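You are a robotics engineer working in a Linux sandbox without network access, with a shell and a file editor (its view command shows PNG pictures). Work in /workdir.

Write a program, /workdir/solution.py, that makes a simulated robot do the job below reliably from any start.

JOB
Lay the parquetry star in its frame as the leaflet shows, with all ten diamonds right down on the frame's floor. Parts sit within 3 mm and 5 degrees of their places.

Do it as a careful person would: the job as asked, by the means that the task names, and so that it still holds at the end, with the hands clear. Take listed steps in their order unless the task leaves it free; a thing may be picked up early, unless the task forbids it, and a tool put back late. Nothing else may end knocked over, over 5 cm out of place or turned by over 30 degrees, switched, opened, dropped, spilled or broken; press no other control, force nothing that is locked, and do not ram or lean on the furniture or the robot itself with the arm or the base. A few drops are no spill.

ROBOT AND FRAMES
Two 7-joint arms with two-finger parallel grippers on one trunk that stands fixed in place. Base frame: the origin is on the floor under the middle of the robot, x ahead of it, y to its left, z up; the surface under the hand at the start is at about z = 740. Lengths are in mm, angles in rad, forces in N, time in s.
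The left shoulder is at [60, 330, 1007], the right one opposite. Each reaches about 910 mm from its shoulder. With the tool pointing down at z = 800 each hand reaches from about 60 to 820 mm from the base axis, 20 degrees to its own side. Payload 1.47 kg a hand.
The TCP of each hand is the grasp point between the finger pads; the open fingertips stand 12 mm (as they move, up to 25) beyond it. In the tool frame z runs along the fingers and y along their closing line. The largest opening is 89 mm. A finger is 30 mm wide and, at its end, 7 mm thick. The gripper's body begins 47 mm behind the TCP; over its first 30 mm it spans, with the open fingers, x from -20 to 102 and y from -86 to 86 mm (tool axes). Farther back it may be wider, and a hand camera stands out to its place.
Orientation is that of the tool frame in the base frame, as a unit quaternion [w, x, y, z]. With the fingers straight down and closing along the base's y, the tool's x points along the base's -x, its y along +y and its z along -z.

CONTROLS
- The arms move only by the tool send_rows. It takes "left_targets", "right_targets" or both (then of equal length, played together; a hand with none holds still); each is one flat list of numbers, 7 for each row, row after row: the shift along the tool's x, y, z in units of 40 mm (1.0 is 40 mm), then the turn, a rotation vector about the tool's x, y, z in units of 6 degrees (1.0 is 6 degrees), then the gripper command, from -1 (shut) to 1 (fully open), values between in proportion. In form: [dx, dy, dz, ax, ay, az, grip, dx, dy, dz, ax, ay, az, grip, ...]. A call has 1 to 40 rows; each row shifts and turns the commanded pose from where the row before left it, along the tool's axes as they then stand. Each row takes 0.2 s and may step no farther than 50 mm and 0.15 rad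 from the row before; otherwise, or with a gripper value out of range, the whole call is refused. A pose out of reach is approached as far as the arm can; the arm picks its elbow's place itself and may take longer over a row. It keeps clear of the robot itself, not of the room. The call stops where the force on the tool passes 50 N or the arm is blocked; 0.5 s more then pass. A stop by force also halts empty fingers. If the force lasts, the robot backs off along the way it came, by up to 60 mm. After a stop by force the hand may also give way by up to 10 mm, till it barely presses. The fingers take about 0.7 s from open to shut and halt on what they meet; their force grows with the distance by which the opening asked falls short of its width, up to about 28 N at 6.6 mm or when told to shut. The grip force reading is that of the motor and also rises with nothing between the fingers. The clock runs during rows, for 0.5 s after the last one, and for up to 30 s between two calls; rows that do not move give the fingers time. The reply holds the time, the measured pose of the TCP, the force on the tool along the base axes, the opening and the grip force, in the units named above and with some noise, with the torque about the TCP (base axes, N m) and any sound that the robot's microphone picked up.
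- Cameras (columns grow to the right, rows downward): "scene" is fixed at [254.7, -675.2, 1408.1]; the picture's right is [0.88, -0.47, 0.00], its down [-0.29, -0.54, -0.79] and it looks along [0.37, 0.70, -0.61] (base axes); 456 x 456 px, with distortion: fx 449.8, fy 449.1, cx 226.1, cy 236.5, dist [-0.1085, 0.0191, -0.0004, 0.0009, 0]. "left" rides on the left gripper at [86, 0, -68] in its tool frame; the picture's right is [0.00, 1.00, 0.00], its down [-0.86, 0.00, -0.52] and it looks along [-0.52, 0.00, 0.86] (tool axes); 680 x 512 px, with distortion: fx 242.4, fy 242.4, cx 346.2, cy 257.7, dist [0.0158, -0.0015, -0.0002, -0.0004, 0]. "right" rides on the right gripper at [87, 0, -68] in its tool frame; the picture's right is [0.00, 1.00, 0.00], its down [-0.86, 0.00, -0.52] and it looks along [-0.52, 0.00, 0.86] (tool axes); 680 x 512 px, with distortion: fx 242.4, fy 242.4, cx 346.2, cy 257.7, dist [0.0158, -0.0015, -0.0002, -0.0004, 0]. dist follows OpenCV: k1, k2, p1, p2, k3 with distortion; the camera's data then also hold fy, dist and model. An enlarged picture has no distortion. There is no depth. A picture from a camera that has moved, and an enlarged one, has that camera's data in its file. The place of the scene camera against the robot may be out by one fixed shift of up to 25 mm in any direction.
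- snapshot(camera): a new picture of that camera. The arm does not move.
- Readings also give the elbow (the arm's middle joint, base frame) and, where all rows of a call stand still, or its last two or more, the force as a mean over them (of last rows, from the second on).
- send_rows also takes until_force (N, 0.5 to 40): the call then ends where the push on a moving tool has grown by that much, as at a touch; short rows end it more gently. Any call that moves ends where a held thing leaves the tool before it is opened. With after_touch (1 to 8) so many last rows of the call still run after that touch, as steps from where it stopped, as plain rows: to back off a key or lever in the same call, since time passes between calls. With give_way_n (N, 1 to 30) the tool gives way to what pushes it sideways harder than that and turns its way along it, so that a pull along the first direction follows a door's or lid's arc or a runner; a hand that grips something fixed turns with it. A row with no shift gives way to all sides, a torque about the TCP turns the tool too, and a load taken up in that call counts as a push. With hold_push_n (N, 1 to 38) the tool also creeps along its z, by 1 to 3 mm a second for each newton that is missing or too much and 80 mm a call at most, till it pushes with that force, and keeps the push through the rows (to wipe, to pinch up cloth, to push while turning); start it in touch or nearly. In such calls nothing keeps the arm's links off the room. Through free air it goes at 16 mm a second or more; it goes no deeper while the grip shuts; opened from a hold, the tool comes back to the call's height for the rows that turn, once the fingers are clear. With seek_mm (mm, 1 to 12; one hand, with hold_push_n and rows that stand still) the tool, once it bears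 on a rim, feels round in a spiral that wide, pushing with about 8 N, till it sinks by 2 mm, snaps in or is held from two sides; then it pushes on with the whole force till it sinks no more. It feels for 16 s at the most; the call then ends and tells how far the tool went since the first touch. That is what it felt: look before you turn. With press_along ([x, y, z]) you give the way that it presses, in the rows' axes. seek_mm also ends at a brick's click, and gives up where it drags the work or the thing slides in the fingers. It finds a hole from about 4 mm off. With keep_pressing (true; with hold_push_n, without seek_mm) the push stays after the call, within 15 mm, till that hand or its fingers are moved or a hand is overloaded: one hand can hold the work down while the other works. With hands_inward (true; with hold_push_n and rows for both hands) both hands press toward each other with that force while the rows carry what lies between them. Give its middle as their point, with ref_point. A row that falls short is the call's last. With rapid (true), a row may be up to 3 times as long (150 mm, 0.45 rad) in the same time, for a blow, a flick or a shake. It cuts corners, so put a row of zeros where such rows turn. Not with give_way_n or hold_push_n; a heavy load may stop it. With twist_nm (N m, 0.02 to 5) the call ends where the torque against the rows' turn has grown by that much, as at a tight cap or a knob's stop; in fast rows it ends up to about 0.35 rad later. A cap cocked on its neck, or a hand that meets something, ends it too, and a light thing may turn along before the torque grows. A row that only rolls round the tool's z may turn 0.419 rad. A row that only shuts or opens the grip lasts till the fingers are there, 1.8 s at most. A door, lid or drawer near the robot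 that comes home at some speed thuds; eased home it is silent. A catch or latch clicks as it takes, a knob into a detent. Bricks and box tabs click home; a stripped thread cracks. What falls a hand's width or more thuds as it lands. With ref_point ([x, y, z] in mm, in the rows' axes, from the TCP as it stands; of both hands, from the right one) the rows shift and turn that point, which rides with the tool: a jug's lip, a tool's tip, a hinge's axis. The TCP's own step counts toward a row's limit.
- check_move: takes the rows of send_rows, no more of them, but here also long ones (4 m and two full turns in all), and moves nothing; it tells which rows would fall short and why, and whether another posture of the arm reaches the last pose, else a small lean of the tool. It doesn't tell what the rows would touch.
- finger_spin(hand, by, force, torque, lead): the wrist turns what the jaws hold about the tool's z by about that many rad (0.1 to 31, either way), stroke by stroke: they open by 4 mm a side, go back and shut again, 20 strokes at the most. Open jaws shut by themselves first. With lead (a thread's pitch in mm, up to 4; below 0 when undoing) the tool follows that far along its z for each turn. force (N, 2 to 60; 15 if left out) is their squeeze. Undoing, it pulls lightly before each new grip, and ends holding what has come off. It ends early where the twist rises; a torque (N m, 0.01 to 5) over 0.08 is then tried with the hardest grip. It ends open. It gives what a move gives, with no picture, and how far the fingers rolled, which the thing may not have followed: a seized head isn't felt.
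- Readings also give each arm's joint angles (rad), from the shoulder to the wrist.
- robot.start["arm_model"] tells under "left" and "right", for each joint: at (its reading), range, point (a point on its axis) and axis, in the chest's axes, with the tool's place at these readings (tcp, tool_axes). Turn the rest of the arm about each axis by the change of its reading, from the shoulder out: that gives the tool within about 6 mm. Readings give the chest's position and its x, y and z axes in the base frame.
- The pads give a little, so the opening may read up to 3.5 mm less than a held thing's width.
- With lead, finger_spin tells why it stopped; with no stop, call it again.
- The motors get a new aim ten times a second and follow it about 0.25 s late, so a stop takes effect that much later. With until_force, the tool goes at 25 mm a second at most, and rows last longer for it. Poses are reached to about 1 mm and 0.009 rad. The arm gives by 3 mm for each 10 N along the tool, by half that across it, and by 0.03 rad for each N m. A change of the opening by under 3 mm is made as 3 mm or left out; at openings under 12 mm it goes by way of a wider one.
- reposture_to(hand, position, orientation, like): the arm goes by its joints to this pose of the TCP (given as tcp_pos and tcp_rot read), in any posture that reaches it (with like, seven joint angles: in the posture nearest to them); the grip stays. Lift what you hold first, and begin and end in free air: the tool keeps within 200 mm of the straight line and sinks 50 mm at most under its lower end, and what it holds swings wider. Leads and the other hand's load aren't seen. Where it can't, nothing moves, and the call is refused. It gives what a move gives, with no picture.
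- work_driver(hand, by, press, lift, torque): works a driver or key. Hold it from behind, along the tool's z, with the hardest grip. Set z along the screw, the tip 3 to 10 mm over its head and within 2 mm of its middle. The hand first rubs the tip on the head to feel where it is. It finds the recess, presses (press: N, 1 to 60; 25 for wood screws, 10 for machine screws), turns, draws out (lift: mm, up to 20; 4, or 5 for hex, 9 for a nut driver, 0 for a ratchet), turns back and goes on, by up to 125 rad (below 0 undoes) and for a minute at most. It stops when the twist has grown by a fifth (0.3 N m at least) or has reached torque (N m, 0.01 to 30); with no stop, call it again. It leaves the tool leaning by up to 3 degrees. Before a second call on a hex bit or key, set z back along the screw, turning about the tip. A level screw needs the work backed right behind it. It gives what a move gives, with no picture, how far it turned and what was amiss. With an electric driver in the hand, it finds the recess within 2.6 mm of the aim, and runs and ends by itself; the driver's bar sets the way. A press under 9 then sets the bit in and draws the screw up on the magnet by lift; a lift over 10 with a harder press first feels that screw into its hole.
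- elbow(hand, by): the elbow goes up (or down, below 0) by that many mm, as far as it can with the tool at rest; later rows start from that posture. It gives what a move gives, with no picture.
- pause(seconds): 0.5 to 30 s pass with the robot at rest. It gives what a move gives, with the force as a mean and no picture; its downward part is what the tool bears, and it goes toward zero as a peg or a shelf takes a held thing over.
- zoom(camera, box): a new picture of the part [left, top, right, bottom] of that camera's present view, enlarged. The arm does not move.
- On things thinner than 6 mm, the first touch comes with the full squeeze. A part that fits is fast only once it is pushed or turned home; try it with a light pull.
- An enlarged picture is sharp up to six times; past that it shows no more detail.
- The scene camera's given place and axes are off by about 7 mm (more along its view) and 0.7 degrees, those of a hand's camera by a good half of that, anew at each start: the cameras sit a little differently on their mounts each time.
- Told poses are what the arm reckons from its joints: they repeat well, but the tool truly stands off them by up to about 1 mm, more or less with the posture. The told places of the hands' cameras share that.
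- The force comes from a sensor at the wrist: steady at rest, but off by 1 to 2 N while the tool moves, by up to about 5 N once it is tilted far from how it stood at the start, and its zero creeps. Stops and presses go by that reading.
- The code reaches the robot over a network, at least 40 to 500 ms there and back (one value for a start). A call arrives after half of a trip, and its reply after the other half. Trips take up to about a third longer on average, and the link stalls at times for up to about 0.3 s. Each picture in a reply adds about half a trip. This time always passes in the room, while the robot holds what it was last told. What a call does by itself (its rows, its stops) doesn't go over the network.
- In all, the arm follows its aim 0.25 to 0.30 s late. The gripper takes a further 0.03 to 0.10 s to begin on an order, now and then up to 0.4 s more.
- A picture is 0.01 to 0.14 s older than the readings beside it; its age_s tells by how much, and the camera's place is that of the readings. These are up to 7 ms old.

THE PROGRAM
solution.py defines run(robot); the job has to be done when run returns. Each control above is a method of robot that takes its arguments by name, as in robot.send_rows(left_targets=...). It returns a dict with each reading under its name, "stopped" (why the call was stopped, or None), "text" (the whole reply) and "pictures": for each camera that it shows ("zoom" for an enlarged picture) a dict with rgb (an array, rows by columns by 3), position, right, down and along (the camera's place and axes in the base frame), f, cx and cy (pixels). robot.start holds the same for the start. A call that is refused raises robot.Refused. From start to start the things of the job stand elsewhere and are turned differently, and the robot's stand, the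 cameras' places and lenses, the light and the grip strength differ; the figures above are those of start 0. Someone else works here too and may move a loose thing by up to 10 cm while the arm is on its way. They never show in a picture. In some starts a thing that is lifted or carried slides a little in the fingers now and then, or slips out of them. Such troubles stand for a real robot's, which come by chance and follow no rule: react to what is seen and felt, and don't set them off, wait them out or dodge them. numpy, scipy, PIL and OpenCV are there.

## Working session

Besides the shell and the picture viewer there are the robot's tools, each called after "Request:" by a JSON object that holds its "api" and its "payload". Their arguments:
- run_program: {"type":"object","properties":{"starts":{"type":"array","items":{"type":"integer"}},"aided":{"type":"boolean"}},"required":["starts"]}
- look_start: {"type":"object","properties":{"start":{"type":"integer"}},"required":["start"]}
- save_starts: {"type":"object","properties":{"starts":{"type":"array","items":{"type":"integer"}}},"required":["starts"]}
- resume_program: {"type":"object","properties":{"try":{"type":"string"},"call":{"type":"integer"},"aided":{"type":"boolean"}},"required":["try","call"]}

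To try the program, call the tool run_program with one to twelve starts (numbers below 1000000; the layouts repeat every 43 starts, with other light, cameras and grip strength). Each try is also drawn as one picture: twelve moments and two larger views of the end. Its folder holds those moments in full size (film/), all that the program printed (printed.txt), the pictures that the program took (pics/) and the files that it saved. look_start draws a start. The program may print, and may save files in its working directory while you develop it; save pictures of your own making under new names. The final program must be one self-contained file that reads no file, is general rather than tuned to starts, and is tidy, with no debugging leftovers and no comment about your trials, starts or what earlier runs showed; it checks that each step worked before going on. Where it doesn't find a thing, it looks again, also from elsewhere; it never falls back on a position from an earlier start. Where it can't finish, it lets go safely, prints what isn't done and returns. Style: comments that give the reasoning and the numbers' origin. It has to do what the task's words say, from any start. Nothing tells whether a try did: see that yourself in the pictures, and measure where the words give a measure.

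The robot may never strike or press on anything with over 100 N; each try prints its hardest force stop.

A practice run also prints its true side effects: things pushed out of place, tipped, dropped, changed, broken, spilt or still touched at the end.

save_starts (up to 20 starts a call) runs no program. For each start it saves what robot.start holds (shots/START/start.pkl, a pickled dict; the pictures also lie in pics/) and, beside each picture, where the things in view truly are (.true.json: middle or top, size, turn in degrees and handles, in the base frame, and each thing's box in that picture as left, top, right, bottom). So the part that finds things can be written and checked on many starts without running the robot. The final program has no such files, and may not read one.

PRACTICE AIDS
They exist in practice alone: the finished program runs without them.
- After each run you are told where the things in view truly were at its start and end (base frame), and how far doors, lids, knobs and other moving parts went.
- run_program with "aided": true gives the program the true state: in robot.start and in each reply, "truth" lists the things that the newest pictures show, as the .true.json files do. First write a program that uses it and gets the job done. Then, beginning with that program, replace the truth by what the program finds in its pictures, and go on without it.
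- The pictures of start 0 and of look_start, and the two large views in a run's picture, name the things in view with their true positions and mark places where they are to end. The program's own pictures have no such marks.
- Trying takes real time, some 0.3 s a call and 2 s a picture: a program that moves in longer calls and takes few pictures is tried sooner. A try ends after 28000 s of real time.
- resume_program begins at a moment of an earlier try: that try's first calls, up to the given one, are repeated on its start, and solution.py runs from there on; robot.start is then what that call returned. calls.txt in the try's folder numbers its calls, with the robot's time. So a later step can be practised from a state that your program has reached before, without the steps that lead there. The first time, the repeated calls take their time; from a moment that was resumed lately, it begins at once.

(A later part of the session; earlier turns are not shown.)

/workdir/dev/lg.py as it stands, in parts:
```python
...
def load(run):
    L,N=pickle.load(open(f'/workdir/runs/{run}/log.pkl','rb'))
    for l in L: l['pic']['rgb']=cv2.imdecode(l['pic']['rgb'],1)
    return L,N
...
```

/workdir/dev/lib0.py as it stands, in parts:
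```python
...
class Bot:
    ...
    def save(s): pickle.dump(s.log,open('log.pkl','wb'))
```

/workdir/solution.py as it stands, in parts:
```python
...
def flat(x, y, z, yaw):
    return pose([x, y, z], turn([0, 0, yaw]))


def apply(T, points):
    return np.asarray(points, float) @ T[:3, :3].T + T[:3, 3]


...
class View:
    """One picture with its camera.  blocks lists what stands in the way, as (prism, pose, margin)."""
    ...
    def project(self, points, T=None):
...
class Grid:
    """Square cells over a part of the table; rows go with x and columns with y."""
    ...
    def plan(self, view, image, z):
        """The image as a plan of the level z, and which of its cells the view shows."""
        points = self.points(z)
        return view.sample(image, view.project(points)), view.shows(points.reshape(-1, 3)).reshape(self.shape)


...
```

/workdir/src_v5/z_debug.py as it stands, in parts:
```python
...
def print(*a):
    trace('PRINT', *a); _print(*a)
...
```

Request:
{"api": "run_program", "payload": {"starts": [79,80,81,82,83,84,85,186,287,388,489,590]}}

```text
start 79: the program ran to its end; ended at 516 s after 316 calls; force stops 0; side effects: none; picture: runs/031_start79/film.png
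truly, at the start (base frame, mm): broad diamond middle [536.0, 220.0, 750.0], turned -76.0 degrees; broad diamond middle [660.0, 374.0, 750.0], turned -84.0 degrees; broad diamond middle [662.0, 268.0, 750.0], turned -82.0 degrees; broad diamond middle [762.0, 232.0, 750.0], turned -89.0 degrees; broad diamond middle [777.0, 310.0, 750.0], turned -91.0 degrees; slim diamond middle [621.0, -113.0, 750.0], turned -72.0 degrees; slim diamond middle [489.0, -116.0, 750.0], turned -90.0 degrees; slim diamond middle [567.0, -216.0, 750.0], turned -118.0 degrees; slim diamond middle [746.0, -132.0, 750.0], turned -65.0 degrees; slim diamond middle [695.0, -247.0, 750.0], turned -65.0 degrees; drawer front middle [585.0, -365.0, 808.0], turned 0.0 degrees; divider middle [645.0, -365.0, 800.0], turned 0.0 degrees; ten-sided frame middle [635.0, 50.0, 752.0], turned -90.0 degrees; divider middle [695.0, -365.0, 800.0], turned 0.0 degrees; slotted block middle [670.0, -365.0, 755.0], turned 0.0 degrees; brass finial middle [538.0, 590.0, 895.0], turned -180.0 degrees
truly, at the end (base frame, mm): broad diamond middle [648.0, 89.0, 761.0], turned -18.0 degrees; broad diamond middle [603.0, 74.0, 761.0], turned -125.0 degrees; broad diamond middle [675.0, 51.0, 761.0], turned -90.0 degrees; broad diamond middle [647.0, 12.0, 761.0], turned 18.0 degrees; broad diamond middle [602.0, 27.0, 761.0], turned -54.0 degrees; slim diamond middle [615.0, 112.0, 761.0], turned -72.0 degrees; slim diamond middle [689.0, 88.0, 761.0], turned -144.0 degrees; slim diamond middle [570.0, 50.0, 761.0], turned -180.0 degrees; slim diamond middle [688.0, 12.0, 761.0], turned -36.0 degrees; slim diamond middle [615.0, -12.0, 761.0], turned -108.0 degrees; drawer front middle [585.0, -365.0, 808.0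], turned 0.0 degrees; brass finial middle [538.0, 590.0, 895.0], turned -180.0 degrees; divider middle [645.0, -365.0, 800.0], turned 0.0 degrees; spindle middle [584.0, 590.0, 816.0], turned -180.0 degrees; divider middle [695.0, -365.0, 800.0], turned 0.0 degrees; slotted block middle [670.0, -365.0, 755.0], turned 0.0 degrees
Trying again: the diamond slipped out of the fingers
The star is laid.

start 80: the program ran to its end; ended at 530 s after 306 calls; force stops 0; side effects: none; picture: runs/031_start80/film.png
truly, at the start (base frame, mm): broad diamond middle [514.0, 181.0, 750.0], turned -84.0 degrees; broad diamond middle [446.0, 262.0, 750.0], turned -86.0 degrees; broad diamond middle [603.0, 265.0, 750.0], turned -91.0 degrees; broad diamond middle [676.0, 188.0, 750.0], turned -87.0 degrees; broad diamond middle [715.0, 331.0, 750.0], turned -97.0 degrees; slim diamond middle [477.0, -181.0, 750.0], turned -62.0 degrees; slim diamond middle [579.0, -306.0, 750.0], turned -83.0 degrees; slim diamond middle [608.0, -191.0, 750.0], turned -72.0 degrees; slim diamond middle [720.0, -180.0, 750.0], turned -99.0 degrees; slim diamond middle [708.0, -284.0, 750.0], turned -58.0 degrees; brass finial middle [488.0, 540.0, 895.0], turned -180.0 degrees; ten-sided frame middle [585.0, 0.0, 752.0], turned -90.0 degrees; top rail middle [600.0, 540.0, 868.0], turned 180.0 degrees; drawer front middle [535.0, -415.0, 808.0], turned 0.0 degrees; spindle middle [534.0, 540.0, 816.0], turned -180.0 degrees; spindle middle [578.0, 540.0, 816.0], turned 180.0 degrees
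truly, at the end (base frame, mm): broad diamond middle [625.0, 1.0, 761.0], turned -90.0 degrees; broad diamond middle [598.0, 39.0, 761.0], turned -18.0 degrees; broad diamond middle [553.0, 24.0, 761.0], turned -126.0 degrees; broad diamond middle [553.0, -24.0, 761.0], turned -54.0 degrees; broad diamond middle [598.0, -38.0, 761.0], turned 18.0 degrees; slim diamond middle [638.0, 39.0, 761.0], turned 36.0 degrees; slim diamond middle [566.0, -62.0, 761.0], turned -108.0 degrees; slim diamond middle [564.0, 63.0, 761.0], turned -72.0 degrees; slim diamond middle [520.0, 1.0, 761.0], turned 180.0 degrees; slim diamond middle [638.0, -38.0, 761.0], turned -36.0 degrees; brass finial middle [488.0, 540.0, 895.0], turned -180.0 degrees; drawer front middle [535.0, -415.0, 808.0], turned 0.0 degrees; spindle middle [534.0, 540.0, 816.0], turned -180.0 degrees; divider middle [595.0, -415.0, 800.0], turned 0.0 degrees; top rail middle [600.0, 540.0, 868.0], turned 180.0 degrees; spindle middle [578.0, 540.0, 816.0], turned 180.0 degrees
Trying again: the diamond slipped out of the fingers
Trying again: the diamond slipped out of the fingers
The star is laid.

start 81: the program ran to its end; ended at 514 s after 310 calls; force stops 0; side effects: none; picture: runs/031_start81/film.png
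truly, at the start (base frame, mm): broad diamond middle [446.0, 219.0, 750.0], turned -48.0 degrees; broad diamond middle [523.0, 342.0, 750.0], turned -89.0 degrees; broad diamond middle [613.0, 244.0, 750.0], turned 6.0 degrees; broad diamond middle [705.0, 242.0, 750.0], turned -82.0 degrees; broad diamond middle [719.0, 360.0, 750.0], turned -95.0 degrees; slim diamond middle [554.0, -126.0, 750.0], turned -86.0 degrees; slim diamond middle [520.0, -252.0, 750.0], turned -115.0 degrees; slim diamond middle [601.0, -183.0, 750.0], turned -85.0 degrees; slim diamond middle [718.0, -154.0, 750.0], turned -94.0 degrees; slim diamond middle [675.0, -266.0, 750.0], turned -67.0 degrees; drawer front middle [535.0, -365.0, 808.0], turned 0.0 degrees; lower drawer side middle [570.0, -580.0, 755.0], turned -90.0 degrees; divider middle [595.0, -365.0, 800.0], turned 0.0 degrees; ten-sided frame middle [585.0, 50.0, 752.0], turned -90.0 degrees; brass finial middle [488.0, 590.0, 895.0], turned -180.0 degrees; divider middle [645.0, -365.0, 800.0], turned 0.0 degrees
truly, at the end (base frame, mm): broad diamond middle [625.0, 51.0, 761.0], turned -90.0 degrees; broad diamond middle [553.0, 74.0, 761.0], turned -126.0 degrees; broad diamond middle [598.0, 89.0, 761.0], turned -18.0 degrees; broad diamond middle [552.0, 27.0, 761.0], turned -54.0 degrees; broad diamond middle [597.0, 13.0, 761.0], turned 18.0 degrees; slim diamond middle [639.0, 89.0, 761.0], turned -144.0 degrees; slim diamond middle [519.0, 50.0, 761.0], turned 180.0 degrees; slim diamond middle [566.0, 112.0, 761.0], turned -72.0 degrees; slim diamond middle [564.0, -11.0, 761.0], turned -108.0 degrees; slim diamond middle [638.0, 12.0, 761.0], turned -36.0 degrees; drawer front middle [535.0, -365.0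, 808.0], turned 0.0 degrees; brass finial middle [488.0, 590.0, 895.0], turned -180.0 degrees; divider middle [595.0, -365.0, 800.0], turned 0.0 degrees; spindle middle [534.0, 590.0, 816.0], turned -180.0 degrees; divider middle [645.0, -365.0, 800.0], turned 0.0 degrees; top rail middle [600.0, 590.0, 868.0], turned 180.0 degrees
Trying again: the fingers did not close on the sides of the diamond
The star is laid.

start 82: the program ran to its end; ended at 546 s after 333 calls; force stops 0; side effects: none; picture: runs/031_start82/film.png
truly, at the start (base frame, mm): broad diamond middle [513.0, 71.0, 750.0], turned -75.0 degrees; broad diamond middle [455.0, 161.0, 750.0], turned -80.0 degrees; broad diamond middle [611.0, 164.0, 750.0], turned -74.0 degrees; broad diamond middle [723.0, 88.0, 750.0], turned -101.0 degrees; broad diamond middle [721.0, 201.0, 750.0], turned -80.0 degrees; slim diamond middle [455.0, -281.0, 750.0], turned -92.0 degrees; slim diamond middle [493.0, -400.0, 750.0], turned -64.0 degrees; slim diamond middle [601.0, -288.0, 750.0], turned -48.0 degrees; slim diamond middle [710.0, -264.0, 750.0], turned -90.0 degrees; slim diamond middle [685.0, -371.0, 750.0], turned -83.0 degrees; drawer front middle [535.0, -515.0, 808.0], turned 0.0 degrees; divider middle [595.0, -515.0, 800.0], turned 0.0 degrees; brass finial middle [488.0, 440.0, 895.0], turned -180.0 degrees; divider middle [645.0, -515.0, 800.0], turned 0.0 degrees; ten-sided frame middle [585.0, -100.0, 752.0], turned -90.0 degrees; slotted block middle [620.0, -515.0, 755.0], turned 0.0 degrees
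truly, at the end (base frame, mm): broad diamond middle [598.0, -62.0, 761.0], turned -18.0 degrees; broad diamond middle [625.0, -100.0, 761.0], turned -90.0 degrees; broad diamond middle [553.0, -76.0, 761.0], turned -126.0 degrees; broad diamond middle [553.0, -124.0, 761.0], turned -54.0 degrees; broad diamond middle [597.0, -139.0, 761.0], turned 18.0 degrees; slim diamond middle [638.0, -62.0, 761.0], turned -144.0 degrees; slim diamond middle [565.0, -162.0, 761.0], turned -108.0 degrees; slim diamond middle [565.0, -38.0, 761.0], turned -72.0 degrees; slim diamond middle [521.0, -100.0, 761.0], turned -180.0 degrees; slim diamond middle [638.0, -138.0, 761.0], turned 144.0 degrees; brass finial middle [488.0, 440.0, 895.0], turned -180.0 degrees; spindle middle [534.0, 440.0, 816.0], turned -180.0 degrees; top rail middle [600.0, 440.0, 868.0], turned 180.0 degrees; spindle middle [578.0, 440.0, 816.0], turned 180.0 degrees; drawer front middle [535.0, -515.0, 808.0], turned 0.0 degrees; spindle middle [622.0, 440.0, 816.0], turned 180.0 degrees
Trying again: the diamond slipped out of the fingers
The star is laid.

start 83: the program ran to its end; ended at 586 s after 334 calls; force stops 0; side effects: none; picture: runs/031_start83/film.png
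truly, at the start (base frame, mm): broad diamond middle [523.0, 219.0, 750.0], turned -76.0 degrees; broad diamond middle [540.0, 353.0, 750.0], turned -94.0 degrees; broad diamond middle [656.0, 263.0, 750.0], turned -97.0 degrees; broad diamond middle [762.0, 234.0, 750.0], turned -85.0 degrees; broad diamond middle [734.0, 347.0, 750.0], turned -94.0 degrees; slim diamond middle [565.0, -145.0, 750.0], turned -77.0 degrees; slim diamond middle [554.0, -250.0, 750.0], turned -86.0 degrees; slim diamond middle [689.0, -179.0, 750.0], turned -88.0 degrees; slim diamond middle [749.0, -125.0, 750.0], turned -81.0 degrees; slim diamond middle [749.0, -244.0, 750.0], turned -81.0 degrees; drawer front middle [585.0, -365.0, 808.0], turned 0.0 degrees; lower drawer side middle [620.0, -580.0, 755.0], turned -90.0 degrees; brass finial middle [538.0, 590.0, 895.0], turned -180.0 degrees; ten-sided frame middle [635.0, 50.0, 752.0], turned -90.0 degrees; divider middle [645.0, -365.0, 800.0], turned 0.0 degrees
truly, at the end (base frame, mm): broad diamond middle [648.0, 89.0, 761.0], turned -18.0 degrees; broad diamond middle [602.0, 27.0, 761.0], turned -54.0 degrees; broad diamond middle [603.0, 74.0, 761.0], turned -126.0 degrees; broad diamond middle [647.0, 11.0, 761.0], turned 18.0 degrees; broad diamond middle [675.0, 50.0, 761.0], turned -90.0 degrees; slim diamond middle [688.0, 88.0, 761.0], turned -144.0 degrees; slim diamond middle [570.0, 51.0, 761.0], turned 180.0 degrees; slim diamond middle [615.0, 112.0, 761.0], turned -72.0 degrees; slim diamond middle [688.0, 11.0, 761.0], turned 144.0 degrees; slim diamond middle [614.0, -12.0, 761.0], turned -108.0 degrees; drawer front middle [585.0, -365.0, 808.0], turned 0.0 degrees; brass finial middle [538.0,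 590.0, 895.0], turned -180.0 degrees; divider middle [645.0, -365.0, 800.0], turned 0.0 degrees; spindle middle [584.0, 590.0, 816.0], turned -180.0 degrees; divider middle [695.0, -365.0, 800.0], turned 0.0 degrees; top rail middle [650.0, 590.0, 868.0], turned 180.0 degrees
The star is laid.

start 84: the program ran to its end; ended at 583 s after 319 calls; force stops 0; side effects: none; picture: runs/031_start84/film.png
truly, at the start (base frame, mm): broad diamond middle [426.0, 169.0, 750.0], turned -76.0 degrees; broad diamond middle [449.0, 283.0, 750.0], turned -10.0 degrees; broad diamond middle [579.0, 186.0, 750.0], turned -56.0 degrees; broad diamond middle [713.0, 177.0, 750.0], turned -101.0 degrees; broad diamond middle [650.0, 306.0, 750.0], turned -107.0 degrees; slim diamond middle [466.0, -177.0, 750.0], turned -102.0 degrees; slim diamond middle [534.0, -293.0, 750.0], turned -116.0 degrees; slim diamond middle [601.0, -187.0, 750.0], turned -86.0 degrees; slim diamond middle [720.0, -180.0, 750.0], turned -99.0 degrees; slim diamond middle [663.0, -304.0, 750.0], turned -116.0 degrees; ten-sided frame middle [585.0, 0.0, 752.0], turned -90.0 degrees; brass finial middle [488.0, 540.0, 895.0], turned -180.0 degrees; top rail middle [600.0, 540.0, 868.0], turned 180.0 degrees; drawer front middle [535.0, -415.0, 808.0], turned 0.0 degrees; spindle middle [534.0, 540.0, 816.0], turned -180.0 degrees; spindle middle [578.0, 540.0, 816.0], turned 180.0 degrees
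truly, at the end (base frame, mm): broad diamond middle [625.0, 1.0, 761.0], turned -90.0 degrees; broad diamond middle [597.0, 39.0, 761.0], turned -18.0 degrees; broad diamond middle [552.0, -24.0, 761.0], turned -54.0 degrees; broad diamond middle [597.0, -38.0, 761.0], turned 18.0 degrees; broad diamond middle [553.0, 24.0, 761.0], turned -126.0 degrees; slim diamond middle [638.0, 38.0, 761.0], turned -144.0 degrees; slim diamond middle [520.0, 0.0, 761.0], turned 180.0 degrees; slim diamond middle [565.0, 63.0, 761.0], turned -72.0 degrees; slim diamond middle [638.0, -38.0, 761.0], turned 144.0 degrees; slim diamond middle [564.0, -62.0, 761.0], turned -108.0 degrees; drawer front middle [535.0, -415.0, 808.0], turned 0.0 degrees; spindle middle [534.0, 540.0, 816.0], turned -180.0 degrees; divider middle [595.0, -415.0, 800.0], turned 0.0 degrees; top rail middle [600.0, 540.0, 868.0], turned 180.0 degrees; spindle middle [578.0, 540.0, 816.0], turned 180.0 degrees; divider middle [645.0, -415.0, 800.0], turned 0.0 degrees
Trying again: the diamond slipped out of the fingers
Trying again: the fingers did not close on the sides of the diamond
The star is laid.

start 85: the program ran to its end; ended at 570 s after 331 calls; force stops 0; side effects: none; picture: runs/031_start85/film.png
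truly, at the start (base frame, mm): broad diamond middle [549.0, 137.0, 750.0], turned -100.0 degrees; broad diamond middle [624.0, 265.0, 750.0], turned -112.0 degrees; broad diamond middle [675.0, 178.0, 750.0], turned -86.0 degrees; broad diamond middle [771.0, 132.0, 750.0], turned -97.0 degrees; broad diamond middle [745.0, 263.0, 750.0], turned -68.0 degrees; slim diamond middle [567.0, -233.0, 750.0], turned -98.0 degrees; slim diamond middle [635.0, -327.0, 750.0], turned -85.0 degrees; slim diamond middle [685.0, -275.0, 750.0], turned -90.0 degrees; slim diamond middle [766.0, -220.0, 750.0], turned -109.0 degrees; slim diamond middle [672.0, -390.0, 750.0], turned -87.0 degrees; lower drawer side middle [620.0, -680.0, 755.0], turned -90.0 degrees; drawer front middle [585.0, -465.0, 808.0], turned 0.0 degrees; brass finial middle [538.0, 490.0, 895.0], turned -180.0 degrees; divider middle [645.0, -465.0, 800.0], turned 0.0 degrees; divider middle [695.0, -465.0, 800.0], turned 0.0 degrees; slotted block middle [670.0, -465.0, 755.0], turned 0.0 degrees
truly, at the end (base frame, mm): broad diamond middle [675.0, -50.0, 761.0], turned -90.0 degrees; broad diamond middle [603.0, -27.0, 761.0], turned -126.0 degrees; broad diamond middle [647.0, -11.0, 761.0], turned -18.0 degrees; broad diamond middle [647.0, -88.0, 761.0], turned -162.0 degrees; broad diamond middle [602.0, -74.0, 761.0], turned -54.0 degrees; slim diamond middle [689.0, -12.0, 761.0], turned -144.0 degrees; slim diamond middle [570.0, -51.0, 761.0], turned 0.0 degrees; slim diamond middle [615.0, 12.0, 761.0], turned -72.0 degrees; slim diamond middle [615.0, -112.0, 761.0], turned -108.0 degrees; slim diamond middle [688.0, -88.0, 761.0], turned -37.0 degrees; brass finial middle [538.0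, 490.0, 895.0], turned -180.0 degrees; spindle middle [584.0, 490.0, 816.0], turned -180.0 degrees; drawer front middle [585.0, -465.0, 808.0], turned 0.0 degrees; top rail middle [650.0, 490.0, 868.0], turned 180.0 degrees; spindle middle [628.0, 490.0, 816.0], turned 180.0 degrees; divider middle [645.0, -465.0, 800.0], turned 0.0 degrees
Trying again: no slim diamond can be taken
Trying again: no slim diamond can be taken
Trying again: the fingers did not close on the sides of the diamond
The star is laid.

start 186: the program ran to its end; ended at 545 s after 331 calls; force stops 0; side effects: none; picture: runs/031_start186/film.png
truly, at the start (base frame, mm): broad diamond middle [456.0, 212.0, 750.0], turned -66.0 degrees; broad diamond middle [494.0, 331.0, 750.0], turned -83.0 degrees; broad diamond middle [600.0, 276.0, 750.0], turned -82.0 degrees; broad diamond middle [716.0, 236.0, 750.0], turned -96.0 degrees; broad diamond middle [627.0, 364.0, 750.0], turned -84.0 degrees; slim diamond middle [500.0, -134.0, 750.0], turned -59.0 degrees; slim diamond middle [530.0, -237.0, 750.0], turned 10.0 degrees; slim diamond middle [625.0, -178.0, 750.0], turned -86.0 degrees; slim diamond middle [671.0, -107.0, 750.0], turned -101.0 degrees; slim diamond middle [681.0, -257.0, 750.0], turned -75.0 degrees; brass finial middle [488.0, 590.0, 895.0], turned -180.0 degrees; top rail middle [600.0, 590.0, 868.0], turned 180.0 degrees; drawer front middle [535.0, -365.0, 808.0], turned 0.0 degrees; spindle middle [534.0, 590.0, 816.0], turned -180.0 degrees; spindle middle [578.0, 590.0, 816.0], turned 180.0 degrees; divider middle [595.0, -365.0, 800.0], turned 0.0 degrees
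truly, at the end (base frame, mm): broad diamond middle [625.0, 50.0, 761.0], turned -90.0 degrees; broad diamond middle [597.0, 88.0, 761.0], turned -18.0 degrees; broad diamond middle [552.0, 74.0, 761.0], turned -126.0 degrees; broad diamond middle [597.0, 12.0, 761.0], turned 18.0 degrees; broad diamond middle [552.0, 26.0, 761.0], turned -54.0 degrees; slim diamond middle [638.0, 88.0, 761.0], turned -144.0 degrees; slim diamond middle [520.0, 50.0, 761.0], turned 0.0 degrees; slim diamond middle [565.0, 112.0, 761.0], turned -72.0 degrees; slim diamond middle [565.0, -12.0, 761.0], turned -108.0 degrees; slim diamond middle [638.0, 12.0, 761.0], turned -36.0 degrees; drawer front middle [535.0, -365.0, 808.0], turned 0.0 degrees; brass finial middle [488.0, 590.0, 895.0], turned -180.0 degrees; divider middle [595.0, -365.0, 800.0], turned 0.0 degrees; spindle middle [534.0, 590.0, 816.0], turned -180.0 degrees; divider middle [645.0, -365.0, 800.0], turned 0.0 degrees; slotted block middle [620.0, -365.0, 755.0], turned 0.0 degrees
Trying again: the fingers did not close on the sides of the diamond
The star is laid.

start 287: the program ran to its end; ended at 603 s after 309 calls; force stops 0; side effects: none; picture: runs/031_start287/film.png
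truly, at the start (base frame, mm): broad diamond middle [517.0, 221.0, 750.0], turned -81.0 degrees; broad diamond middle [517.0, 371.0, 750.0], turned -73.0 degrees; broad diamond middle [625.0, 234.0, 750.0], turned -90.0 degrees; broad diamond middle [720.0, 230.0, 750.0], turned -99.0 degrees; broad diamond middle [654.0, 386.0, 750.0], turned -56.0 degrees; slim diamond middle [502.0, -134.0, 750.0], turned -61.0 degrees; slim diamond middle [429.0, -214.0, 750.0], turned -82.0 degrees; slim diamond middle [615.0, -147.0, 750.0], turned -100.0 degrees; slim diamond middle [720.0, -130.0, 750.0], turned -99.0 degrees; slim diamond middle [694.0, -249.0, 750.0], turned -51.0 degrees; drawer front middle [535.0, -365.0, 808.0], turned 0.0 degrees; divider middle [595.0, -365.0, 800.0], turned 0.0 degrees; ten-sided frame middle [585.0, 50.0, 752.0], turned -90.0 degrees; divider middle [645.0, -365.0, 800.0], turned 0.0 degrees; slotted block middle [620.0, -365.0, 755.0], turned 0.0 degrees; brass finial middle [488.0, 590.0, 895.0], turned -180.0 degrees
truly, at the end (base frame, mm): broad diamond middle [553.0, 73.0, 761.0], turned -126.0 degrees; broad diamond middle [552.0, 26.0, 761.0], turned -54.0 degrees; broad diamond middle [626.0, 50.0, 761.0], turned -90.0 degrees; broad diamond middle [598.0, 12.0, 761.0], turned 18.0 degrees; broad diamond middle [598.0, 88.0, 761.0], turned -18.0 degrees; slim diamond middle [520.0, 50.0, 761.0], turned 0.0 degrees; slim diamond middle [639.0, 88.0, 761.0], turned -144.0 degrees; slim diamond middle [565.0, 112.0, 761.0], turned -71.0 degrees; slim diamond middle [565.0, -12.0, 761.0], turned -108.0 degrees; slim diamond middle [638.0, 12.0, 761.0], turned -36.0 degrees; drawer front middle [535.0, -365.0, 808.0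], turned 0.0 degrees; brass finial middle [488.0, 590.0, 895.0], turned -180.0 degrees; divider middle [595.0, -365.0, 800.0], turned 0.0 degrees; spindle middle [534.0, 590.0, 816.0], turned -180.0 degrees; divider middle [645.0, -365.0, 800.0], turned 0.0 degrees; slotted block middle [620.0, -365.0, 755.0], turned 0.0 degrees
Trying again: the fingers did not close on the sides of the diamond
The star is laid.

start 388: the program ran to its end; ended at 489 s after 295 calls; force stops 0; side effects: none; picture: runs/031_start388/film.png
truly, at the start (base frame, mm): broad diamond middle [501.0, 167.0, 750.0], turned -71.0 degrees; broad diamond middle [541.0, 307.0, 750.0], turned -77.0 degrees; broad diamond middle [618.0, 218.0, 750.0], turned -85.0 degrees; broad diamond middle [725.0, 177.0, 750.0], turned -99.0 degrees; broad diamond middle [679.0, 325.0, 750.0], turned -86.0 degrees; slim diamond middle [485.0, -160.0, 750.0], turned -91.0 degrees; slim diamond middle [402.0, -285.0, 750.0], turned -172.0 degrees; slim diamond middle [562.0, -265.0, 750.0], turned -49.0 degrees; slim diamond middle [677.0, -182.0, 750.0], turned -96.0 degrees; slim diamond middle [701.0, -250.0, 750.0], turned -79.0 degrees; ten-sided frame middle [585.0, 0.0, 752.0], turned -90.0 degrees; brass finial middle [488.0, 540.0, 895.0], turned -180.0 degrees; drawer front middle [535.0, -415.0, 808.0], turned 0.0 degrees; divider middle [595.0, -415.0, 800.0], turned 0.0 degrees; top rail middle [600.0, 540.0, 868.0], turned 180.0 degrees; divider middle [645.0, -415.0, 800.0], turned 0.0 degrees
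truly, at the end (base frame, mm): broad diamond middle [626.0, 0.0, 761.0], turned -90.0 degrees; broad diamond middle [598.0, 38.0, 761.0], turned -18.0 degrees; broad diamond middle [553.0, 24.0, 761.0], turned -126.0 degrees; broad diamond middle [598.0, -38.0, 761.0], turned 18.0 degrees; broad diamond middle [553.0, -24.0, 761.0], turned -54.0 degrees; slim diamond middle [639.0, 38.0, 761.0], turned -144.0 degrees; slim diamond middle [520.0, 0.0, 761.0], turned 180.0 degrees; slim diamond middle [638.0, -39.0, 761.0], turned -36.0 degrees; slim diamond middle [565.0, -62.0, 761.0], turned -108.0 degrees; slim diamond middle [566.0, 62.0, 761.0], turned -72.0 degrees; brass finial middle [488.0, 540.0, 895.0], turned -180.0 degrees; drawer front middle [535.0, -415.0, 808.0], turned 0.0 degrees; spindle middle [534.0, 540.0, 816.0], turned -180.0 degrees; divider middle [595.0, -415.0, 800.0], turned 0.0 degrees; top rail middle [600.0, 540.0, 868.0], turned 180.0 degrees; spindle middle [578.0, 540.0, 816.0], turned 180.0 degrees
The star is laid.

start 489: the program ran to its end; ended at 689 s after 338 calls; force stops 0; side effects: none; picture: runs/031_start489/film.png
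truly, at the start (base frame, mm): broad diamond middle [578.0, 268.0, 750.0], turned -77.0 degrees; broad diamond middle [570.0, 387.0, 750.0], turned -90.0 degrees; broad diamond middle [668.0, 362.0, 750.0], turned -90.0 degrees; broad diamond middle [752.0, 271.0, 750.0], turned -105.0 degrees; broad diamond middle [770.0, 375.0, 750.0], turned -83.0 degrees; slim diamond middle [616.0, -81.0, 750.0], turned -85.0 degrees; slim diamond middle [640.0, -214.0, 750.0], turned -99.0 degrees; slim diamond middle [662.0, -147.0, 750.0], turned -76.0 degrees; slim diamond middle [734.0, -56.0, 750.0], turned -85.0 degrees; slim diamond middle [770.0, -158.0, 750.0], turned -81.0 degrees; lower drawer side middle [620.0, -530.0, 755.0], turned -90.0 degrees; drawer front middle [585.0, -315.0, 808.0], turned 0.0 degrees; ten-sided frame middle [635.0, 100.0, 752.0], turned -90.0 degrees; divider middle [645.0, -315.0, 800.0], turned 0.0 degrees; brass finial middle [538.0, 640.0, 895.0], turned -180.0 degrees
truly, at the end (base frame, mm): broad diamond middle [648.0, 139.0, 761.0], turned -18.0 degrees; broad diamond middle [675.0, 101.0, 761.0], turned -90.0 degrees; broad diamond middle [602.0, 77.0, 761.0], turned -54.0 degrees; broad diamond middle [603.0, 124.0, 761.0], turned -126.0 degrees; broad diamond middle [647.0, 62.0, 761.0], turned 18.0 degrees; slim diamond middle [689.0, 138.0, 761.0], turned -144.0 degrees; slim diamond middle [688.0, 61.0, 761.0], turned 144.0 degrees; slim diamond middle [615.0, 163.0, 761.0], turned -72.0 degrees; slim diamond middle [570.0, 101.0, 761.0], turned 180.0 degrees; slim diamond middle [615.0, 39.0, 761.0], turned -108.0 degrees; drawer front middle [585.0, -315.0, 808.0], turned 0.0 degrees; brass finial middle [538.0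, 640.0, 895.0], turned -180.0 degrees; divider middle [645.0, -315.0, 800.0], turned 0.0 degrees; divider middle [695.0, -315.0, 800.0], turned 0.0 degrees; lower drawer side middle [620.0, -530.0, 755.0], turned -90.0 degrees; slotted block middle [670.0, -315.0, 755.0], turned 0.0 degrees
The star is laid.

start 590: the program ran to its end; ended at 588 s after 324 calls; force stops 0; side effects: none; picture: runs/031_start590/film.png
truly, at the start (base frame, mm): broad diamond middle [498.0, 195.0, 750.0], turned -94.0 degrees; broad diamond middle [529.0, 303.0, 750.0], turned -87.0 degrees; broad diamond middle [613.0, 201.0, 750.0], turned -100.0 degrees; broad diamond middle [717.0, 194.0, 750.0], turned -92.0 degrees; broad diamond middle [661.0, 289.0, 750.0], turned -94.0 degrees; slim diamond middle [503.0, -203.0, 750.0], turned -74.0 degrees; slim diamond middle [608.0, -291.0, 750.0], turned -117.0 degrees; slim diamond middle [625.0, -228.0, 750.0], turned -86.0 degrees; slim diamond middle [676.0, -161.0, 750.0], turned -81.0 degrees; slim diamond middle [720.0, -275.0, 750.0], turned -83.0 degrees; brass finial middle [488.0, 540.0, 895.0], turned -180.0 degrees; drawer front middle [535.0, -415.0, 808.0], turned 0.0 degrees; ten-sided frame middle [585.0, 0.0, 752.0], turned -90.0 degrees; top rail middle [600.0, 540.0, 868.0], turned 180.0 degrees; divider middle [595.0, -415.0, 800.0], turned 0.0 degrees; spindle middle [534.0, 540.0, 816.0], turned -180.0 degrees
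truly, at the end (base frame, mm): broad diamond middle [622.0, -7.0, 761.0], turned -91.0 degrees; broad diamond middle [595.0, 32.0, 761.0], turned -19.0 degrees; broad diamond middle [550.0, 19.0, 761.0], turned -127.0 degrees; broad diamond middle [593.0, -45.0, 761.0], turned 17.0 degrees; broad diamond middle [549.0, -28.0, 761.0], turned -55.0 degrees; slim diamond middle [636.0, 31.0, 761.0], turned -145.0 degrees; slim diamond middle [560.0, -68.0, 761.0], turned -109.0 degrees; slim diamond middle [516.0, -6.0, 761.0], turned -1.0 degrees; slim diamond middle [563.0, 57.0, 761.0], turned -73.0 degrees; slim diamond middle [634.0, -46.0, 761.0], turned 143.0 degrees; brass finial middle [488.0, 540.0, 895.0], turned -180.0 degrees; drawer front middle [535.0, -415.0, 808.0], turned 0.0 degrees; spindle middle [534.0, 540.0, 816.0], turned -180.0 degrees; divider middle [595.0, -415.0, 800.0], turned 0.0 degrees; top rail middle [600.0, 540.0, 868.0], turned 180.0 degrees; spindle middle [578.0, 540.0, 816.0], turned 180.0 degrees
Trying again: the diamond slipped out of the fingers
Trying again: the diamond slipped out of the fingers
Trying again: the diamond slipped out of the fingers
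The star is laid.
```

View /workdir/runs/031_start590/film.png

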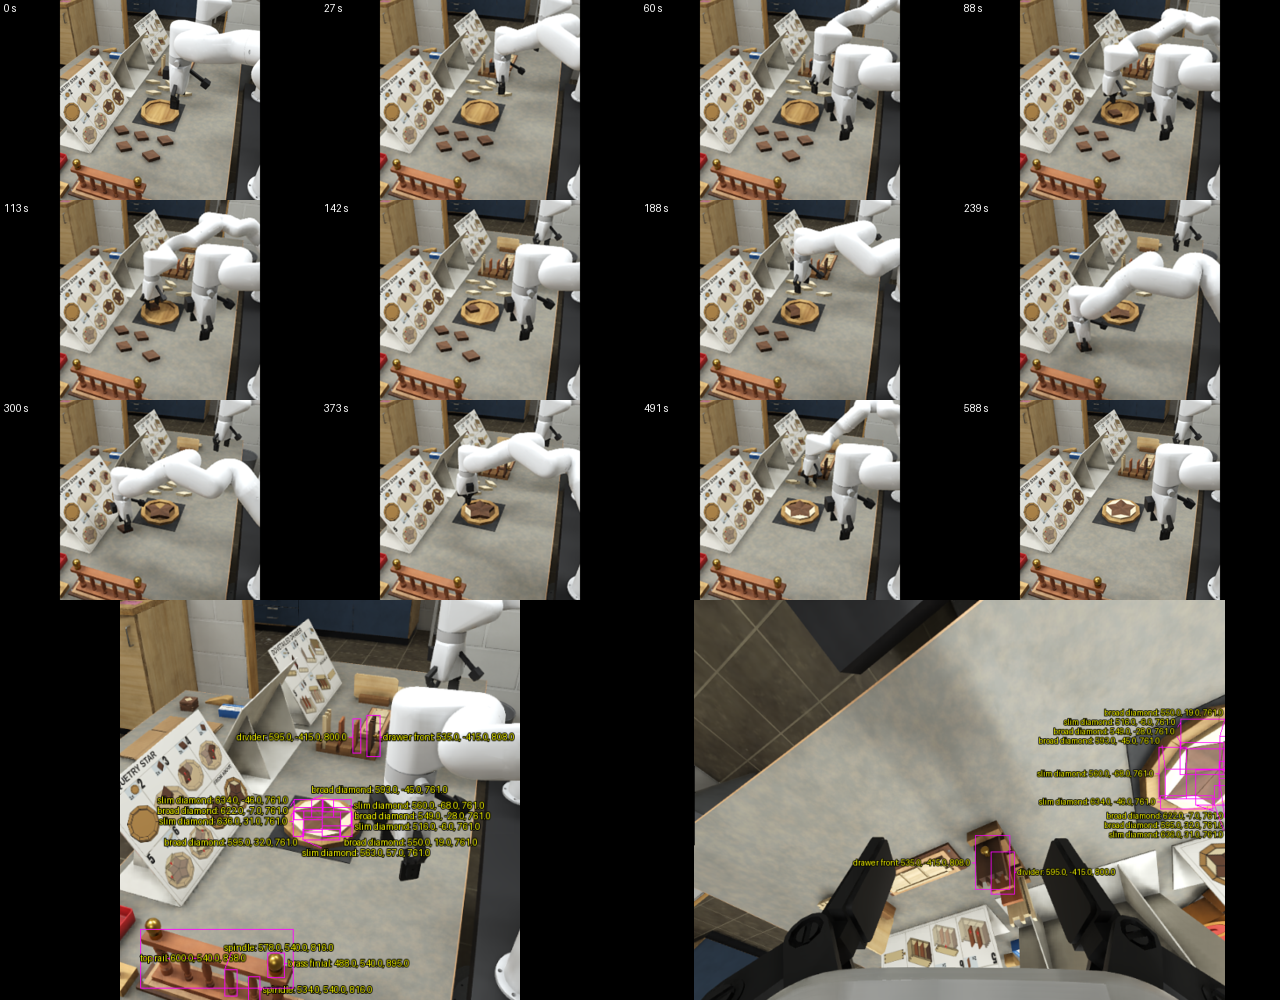

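```bash
cd /workdir && ls runs/031_start590 runs/031_start590/film; ls runs/031_start590/pics | wc -l; cat runs/031_start590/printed.txt; head -30 runs/031_start590/calls.txt | cut -c1-200
```

```text
runs/031_start590:
calls.txt
film
film.png
pics
printed.txt
solution.py

runs/031_start590/film:
00_0s.png
01_27s.png
02_60s.png
03_88s.png
04_113s.png
05_142s.png
06_188s.png
07_239s.png
08_300s.png
09_373s.png
10_491s.png
11_588s.png
98
Trying again: the diamond slipped out of the fingers
Trying again: the diamond slipped out of the fingers
Trying again: the diamond slipped out of the fingers
The star is laid.
1 2.1 s reposture_to
2 4.4 s reposture_to
3 7.4 s send_rows
4 7.7 s zoom
5 11.4 s send_rows
6 13.7 s send_rows
7 15.7 s send_rows
8 17.1 s send_rows
9 20.9 s send_rows
10 21.2 s zoom
11 23.9 s send_rows
12 24.2 s zoom
13 27.0 s send_rows
14 27.3 s zoom
15 31.3 s send_rows
16 31.6 s zoom
17 37.6 s send_rows
18 39.0 s send_rows
19 42.9 s send_rows
20 44.3 s send_rows
21 46.5 s send_rows
22 48.5 s send_rows
23 49.9 s send_rows
24 53.7 s send_rows
25 54.0 s zoom
26 56.8 s send_rows
27 57.0 s zoom
28 59.8 s send_rows
29 60.1 s zoom
30 64.0 s send_rows
```

```bash
cd /workdir && ls runs/031_start590/pics | head -8; cat runs/031_start590/pics/$(ls runs/031_start590/pics | grep json | sed -n 5p); echo; sed -n 30,175p runs/031_start590/calls.txt | awk '{printf "%s:%s:%s  ", $1,$2,substr($4,1,5)}'; echo; ls runs/031_start590/pics | grep png | tr '\n' ' '
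```

```text
000_left.json
000_left.png
000_right.json
000_right.png
000_scene.json
000_scene.png
005_zoom.json
005_zoom.png
{"position": [615.9, -32.3, 968.0], "right": [-0.6424, -0.7664, 0.0009], "down": [-0.6571, 0.5513, 0.5141], "along": [-0.3944, 0.3297, -0.8577], "f": 420.4, "cx": 356.3, "cy": 439.7, "age_s": 0.039}
30:64.0:send_  31:64.3:zoom  32:70.5:check  33:73.7:send_  34:74.0:zoom  35:76.0:send_  36:78.8:send_  37:80.1:send_  38:81.8:send_  39:83.5:send_  40:86.5:send_  41:87.7:send_  42:89.4:send_  43:89.6:zoom  44:93.7:send_  45:93.9:zoom  46:95.7:check  47:99.1:send_  48:99.4:zoom  49:101.3:send_  50:104.1:send_  51:106.1:send_  52:107.5:send_  53:109.0:send_  54:109.2:zoom  55:110.7:send_  56:112.7:send_  57:114.0:send_  58:115.2:send_  59:116.4:send_  60:117.6:send_  61:118.8:send_  62:123.3:send_  63:124.6:send_  64:126.6:send_  65:127.1:check  66:128.8:send_  67:130.5:send_  68:134.0:send_  69:135.6:send_  70:137.1:send_  71:137.3:zoom  72:142.1:send_  73:142.4:check  74:144.6:send_  75:144.8:zoom  76:146.9:send_  77:149.7:send_  78:151.5:send_  79:153.3:send_  80:156.6:send_  81:156.8:zoom  82:158.3:send_  83:160.3:send_  84:161.7:send_  85:162.9:send_  86:164.4:send_  87:165.6:send_  88:166.8:send_  89:168.0:send_  90:172.4:send_  91:173.7:send_  92:175.7:send_  93:176.2:check  94:177.4:send_  95:179.0:send_  96:182.7:send_  97:184.3:send_  98:188.1:send_  99:188.4:zoom  100:189.6:check  101:191.8:send_  102:192.1:zoom  103:194.1:send_  104:196.9:send_  105:198.8:send_  106:200.7:send_  107:203.3:send_  108:203.6:zoom  109:205.6:send_  110:207.6:send_  111:209.0:send_  112:213.4:send_  113:215.2:send_  114:217.2:send_  115:217.6:check  116:218.8:send_  117:220.5:send_  118:224.1:send_  119:225.7:send_  120:227.1:send_  121:227.4:zoom  122:228.3:check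  123:230.8:send_  124:231.1:zoom  125:233.0:send_  126:235.8:send_  127:237.0:send_  128:238.8:send_  129:240.6:send_  130:244.5:send_  131:244.7:zoom  132:246.7:send_  133:248.7:send_  134:250.2:send_  135:251.3:send_  136:252.6:send_  137:253.8:send_  138:258.2:send_  139:259.4:send_  140:261.4:send_  141:261.8:check  142:263.1:send_  143:264.7:send_  144:268.3:send_  145:269.9:send_  146:272.9:send_  147:273.2:zoom  148:274.0:check  149:276.2:send_  150:276.5:zoom  151:278.6:send_  152:281.2:send_  153:282.4:send_  154:284.4:send_  155:286.2:send_  156:287.6:send_  157:288.8:send_  158:293.1:send_  159:293.4:zoom  160:295.9:check  161:297.6:send_  162:297.9:zoom  163:299.9:send_  164:302.5:send_  165:304.4:send_  166:306.3:send_  167:309.9:send_  168:310.2:zoom  169:311.9:send_  170:313.9:send_  171:315.4:send_  172:316.6:send_  173:319.0:send_  174:320.2:send_  175:322.2:send_  
000_left.png 000_right.png 000_scene.png 005_zoom.png 013_zoom.png 015_zoom.png 018_zoom.png 020_zoom.png 033_zoom.png 035_zoom.png 038_zoom.png 040_zoom.png 044_zoom.png 056_zoom.png 059_zoom.png 063_zoom.png 070_zoom.png 091_zoom.png 096_zoom.png 103_zoom.png 125_zoom.png 128_zoom.png 135_zoom.png 150_zoom.png 153_zoom.png 161_zoom.png 179_zoom.png 182_zoom.png 192_zoom.png 195_zoom.png 202_zoom.png 218_zoom.png 221_zoom.png 229_zoom.png 248_zoom.png 255_zoom.png 261_zoom.png 279_zoom.png 283_zoom.png 290_zoom.png 308_zoom.png 311_zoom.png 319_zoom.png 330_zoom.png 332_zoom.png 343_zoom.png 346_zoom.png 354_zoom.png 369_zoom.png 
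```

```bash
cd /workdir && cat > dev/fr.py <<'EOF'
import sys, json, glob, numpy as np
from PIL import Image
sys.path.insert(0,'/workdir')
import solution as S
d=sys.argv[1]; cx,cy=map(float,sys.argv[2:4])
ims=[]
for f in sorted(glob.glob(d+'/pics/*_zoom.png')):
    j=json.load(open(f[:-4]+'.json')); j['rgb']=np.array(Image.open(f).convert('RGB'))
    v=S.View(j,np.zeros(3),np.zeros(6),[])
    T=S.flat(cx,cy,S.RIM,0)
    c=v.project(S.apply(T,[[0,0,0]]))[0]
    if not (0<c[0]<v.rgb.shape[1] and 0<c[1]<v.rgb.shape[0]): continue
    # plan view at mat height
    g=S.Grid([cx,cy],(140,140),1.0)
    pl,_=g.plan(v,v.rgb,S.MAT)
    im=Image.fromarray(pl[::-1,::-1].astype(np.uint8))
    from PIL import ImageDraw
    ImageDraw.Draw(im).text((3,3),f.split('/')[-1],fill=(255,255,0))
    ims.append(im)
n=len(ims); W=5; 
ims=ims[:int(sys.argv[4])] if len(sys.argv)>4 else ims
out=Image.new('RGB',(281*W,281*((len(ims)+W-1)//W)))
for i,im in enumerate(ims): out.paste(im,(281*(i%W),281*(i//W)))
out.save('/tmp/fr.png'); print(n)
EOF
python dev/fr.py runs/031_start590 585 0 20
```

```text
35
```

View /tmp/fr.png

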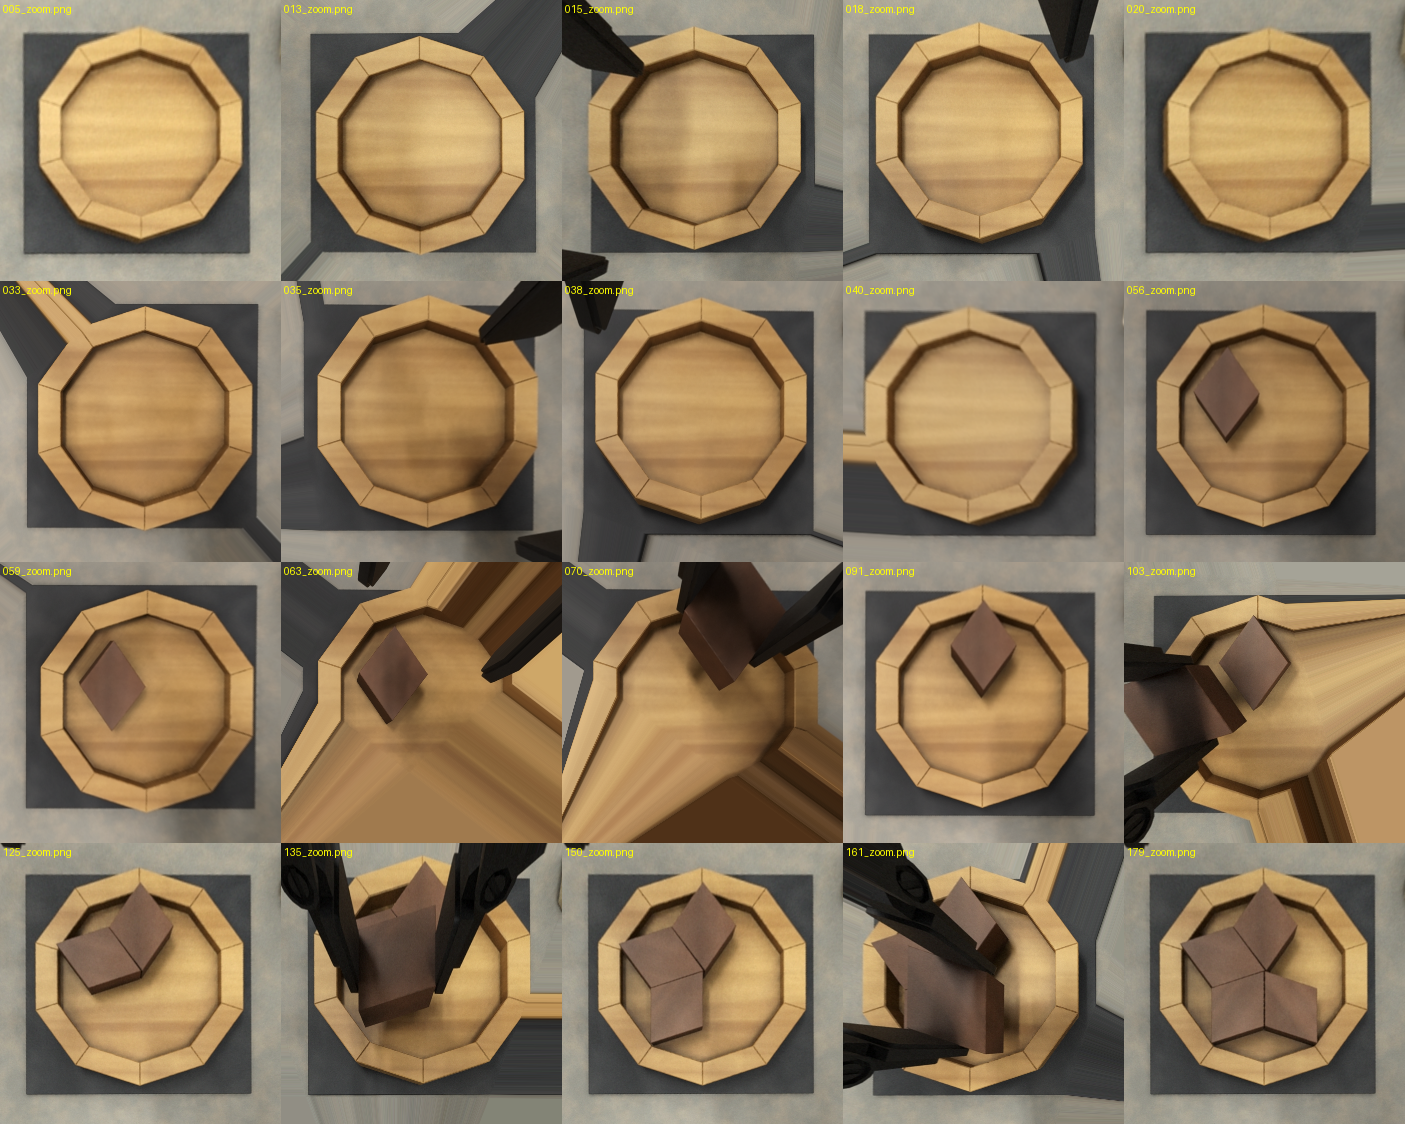

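```bash
cd /workdir && sed -i 's/^ims=ims\[:int(sys.argv\[4\])\].*/ims=ims[int(sys.argv[4]):int(sys.argv[5])]/' dev/fr.py && python dev/fr.py runs/031_start590 585 0 20 40; sed -n 175,330p runs/031_start590/calls.txt | awk '{printf "%s:%s:%s  ", $1,$2,substr($4,1,2)}'
```

```text
35
175:322.2:se  176:322.6:ch  177:323.8:se  178:325.4:se  179:329.1:se  180:330.7:se  181:334.8:se  182:335.0:zo  183:336.3:ch  184:341.3:se  185:341.6:zo  186:343.5:se  187:346.1:se  188:347.3:se  189:348.5:se  190:350.3:se  191:353.8:se  192:354.0:zo  193:355.4:se  194:357.5:se  195:358.9:se  196:360.1:se  197:361.5:se  198:362.7:se  199:363.9:se  200:366.6:se  201:367.8:se  202:369.8:se  203:371.2:se  204:371.6:ch  205:373.2:se  206:374.8:se  207:378.7:se  208:380.3:se  209:384.7:se  210:385.0:zo  211:389.5:se  212:389.8:ch  213:393.0:se  214:394.4:se  215:395.8:se  216:396.1:zo  217:398.0:se  218:400.6:se  219:402.0:se  220:403.8:se  221:406.9:se  222:407.1:zo  223:408.6:se  224:410.6:se  225:412.0:se  226:413.4:se  227:414.6:se  228:415.9:se  229:417.1:se  230:419.5:se  231:421.1:se  232:423.1:se  233:423.5:ch  234:425.1:se  235:426.7:se  236:430.4:se  237:432.0:se  238:433.8:se  239:434.1:zo  240:435.1:ch  241:440.3:se  242:440.6:zo  243:442.4:se  244:445.1:se  245:446.3:se  246:448.0:se  247:449.9:se  248:453.1:se  249:453.3:zo  250:455.1:se  251:457.1:se  252:458.6:se  253:459.8:se  254:461.0:se  255:462.2:se  256:463.4:se  257:465.8:se  258:467.1:se  259:469.1:se  260:469.5:ch  261:471.1:se  262:472.7:se  263:476.1:se  264:477.7:se  265:481.3:se  266:481.6:zo  267:482.6:ch  268:485.0:se  269:485.2:zo  270:487.1:se  271:489.7:se  272:490.9:se  273:492.1:se  274:494.0:se  275:497.0:se  276:497.2:zo  277:498.7:se  278:500.7:se  279:502.1:se  280:503.3:se  281:504.5:se  282:505.8:se  283:507.0:se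  284:509.0:se  285:510.6:se  286:512.3:se  287:512.5:zo  288:516.6:se  289:516.9:zo  290:519.0:ch  291:521.8:se  292:523.4:se  293:526.9:se  294:528.9:se  295:530.1:se  296:532.3:se  297:533.9:se  298:539.5:se  299:539.8:zo  300:540.7:ch  301:543.5:se  302:543.7:zo  303:545.6:se  304:548.2:se  305:549.4:se  306:550.6:se  307:552.5:se  308:556.9:se  309:557.1:zo  310:559.2:se  311:561.2:se  312:562.7:se  313:563.9:se  314:567.3:se  315:568.5:se  316:570.5:se  317:570.9:ch  318:572.5:se  319:574.1:se  320:577.6:se  321:579.2:se  322:583.7:se  323:583.9:zo  324:588.0:se  
```

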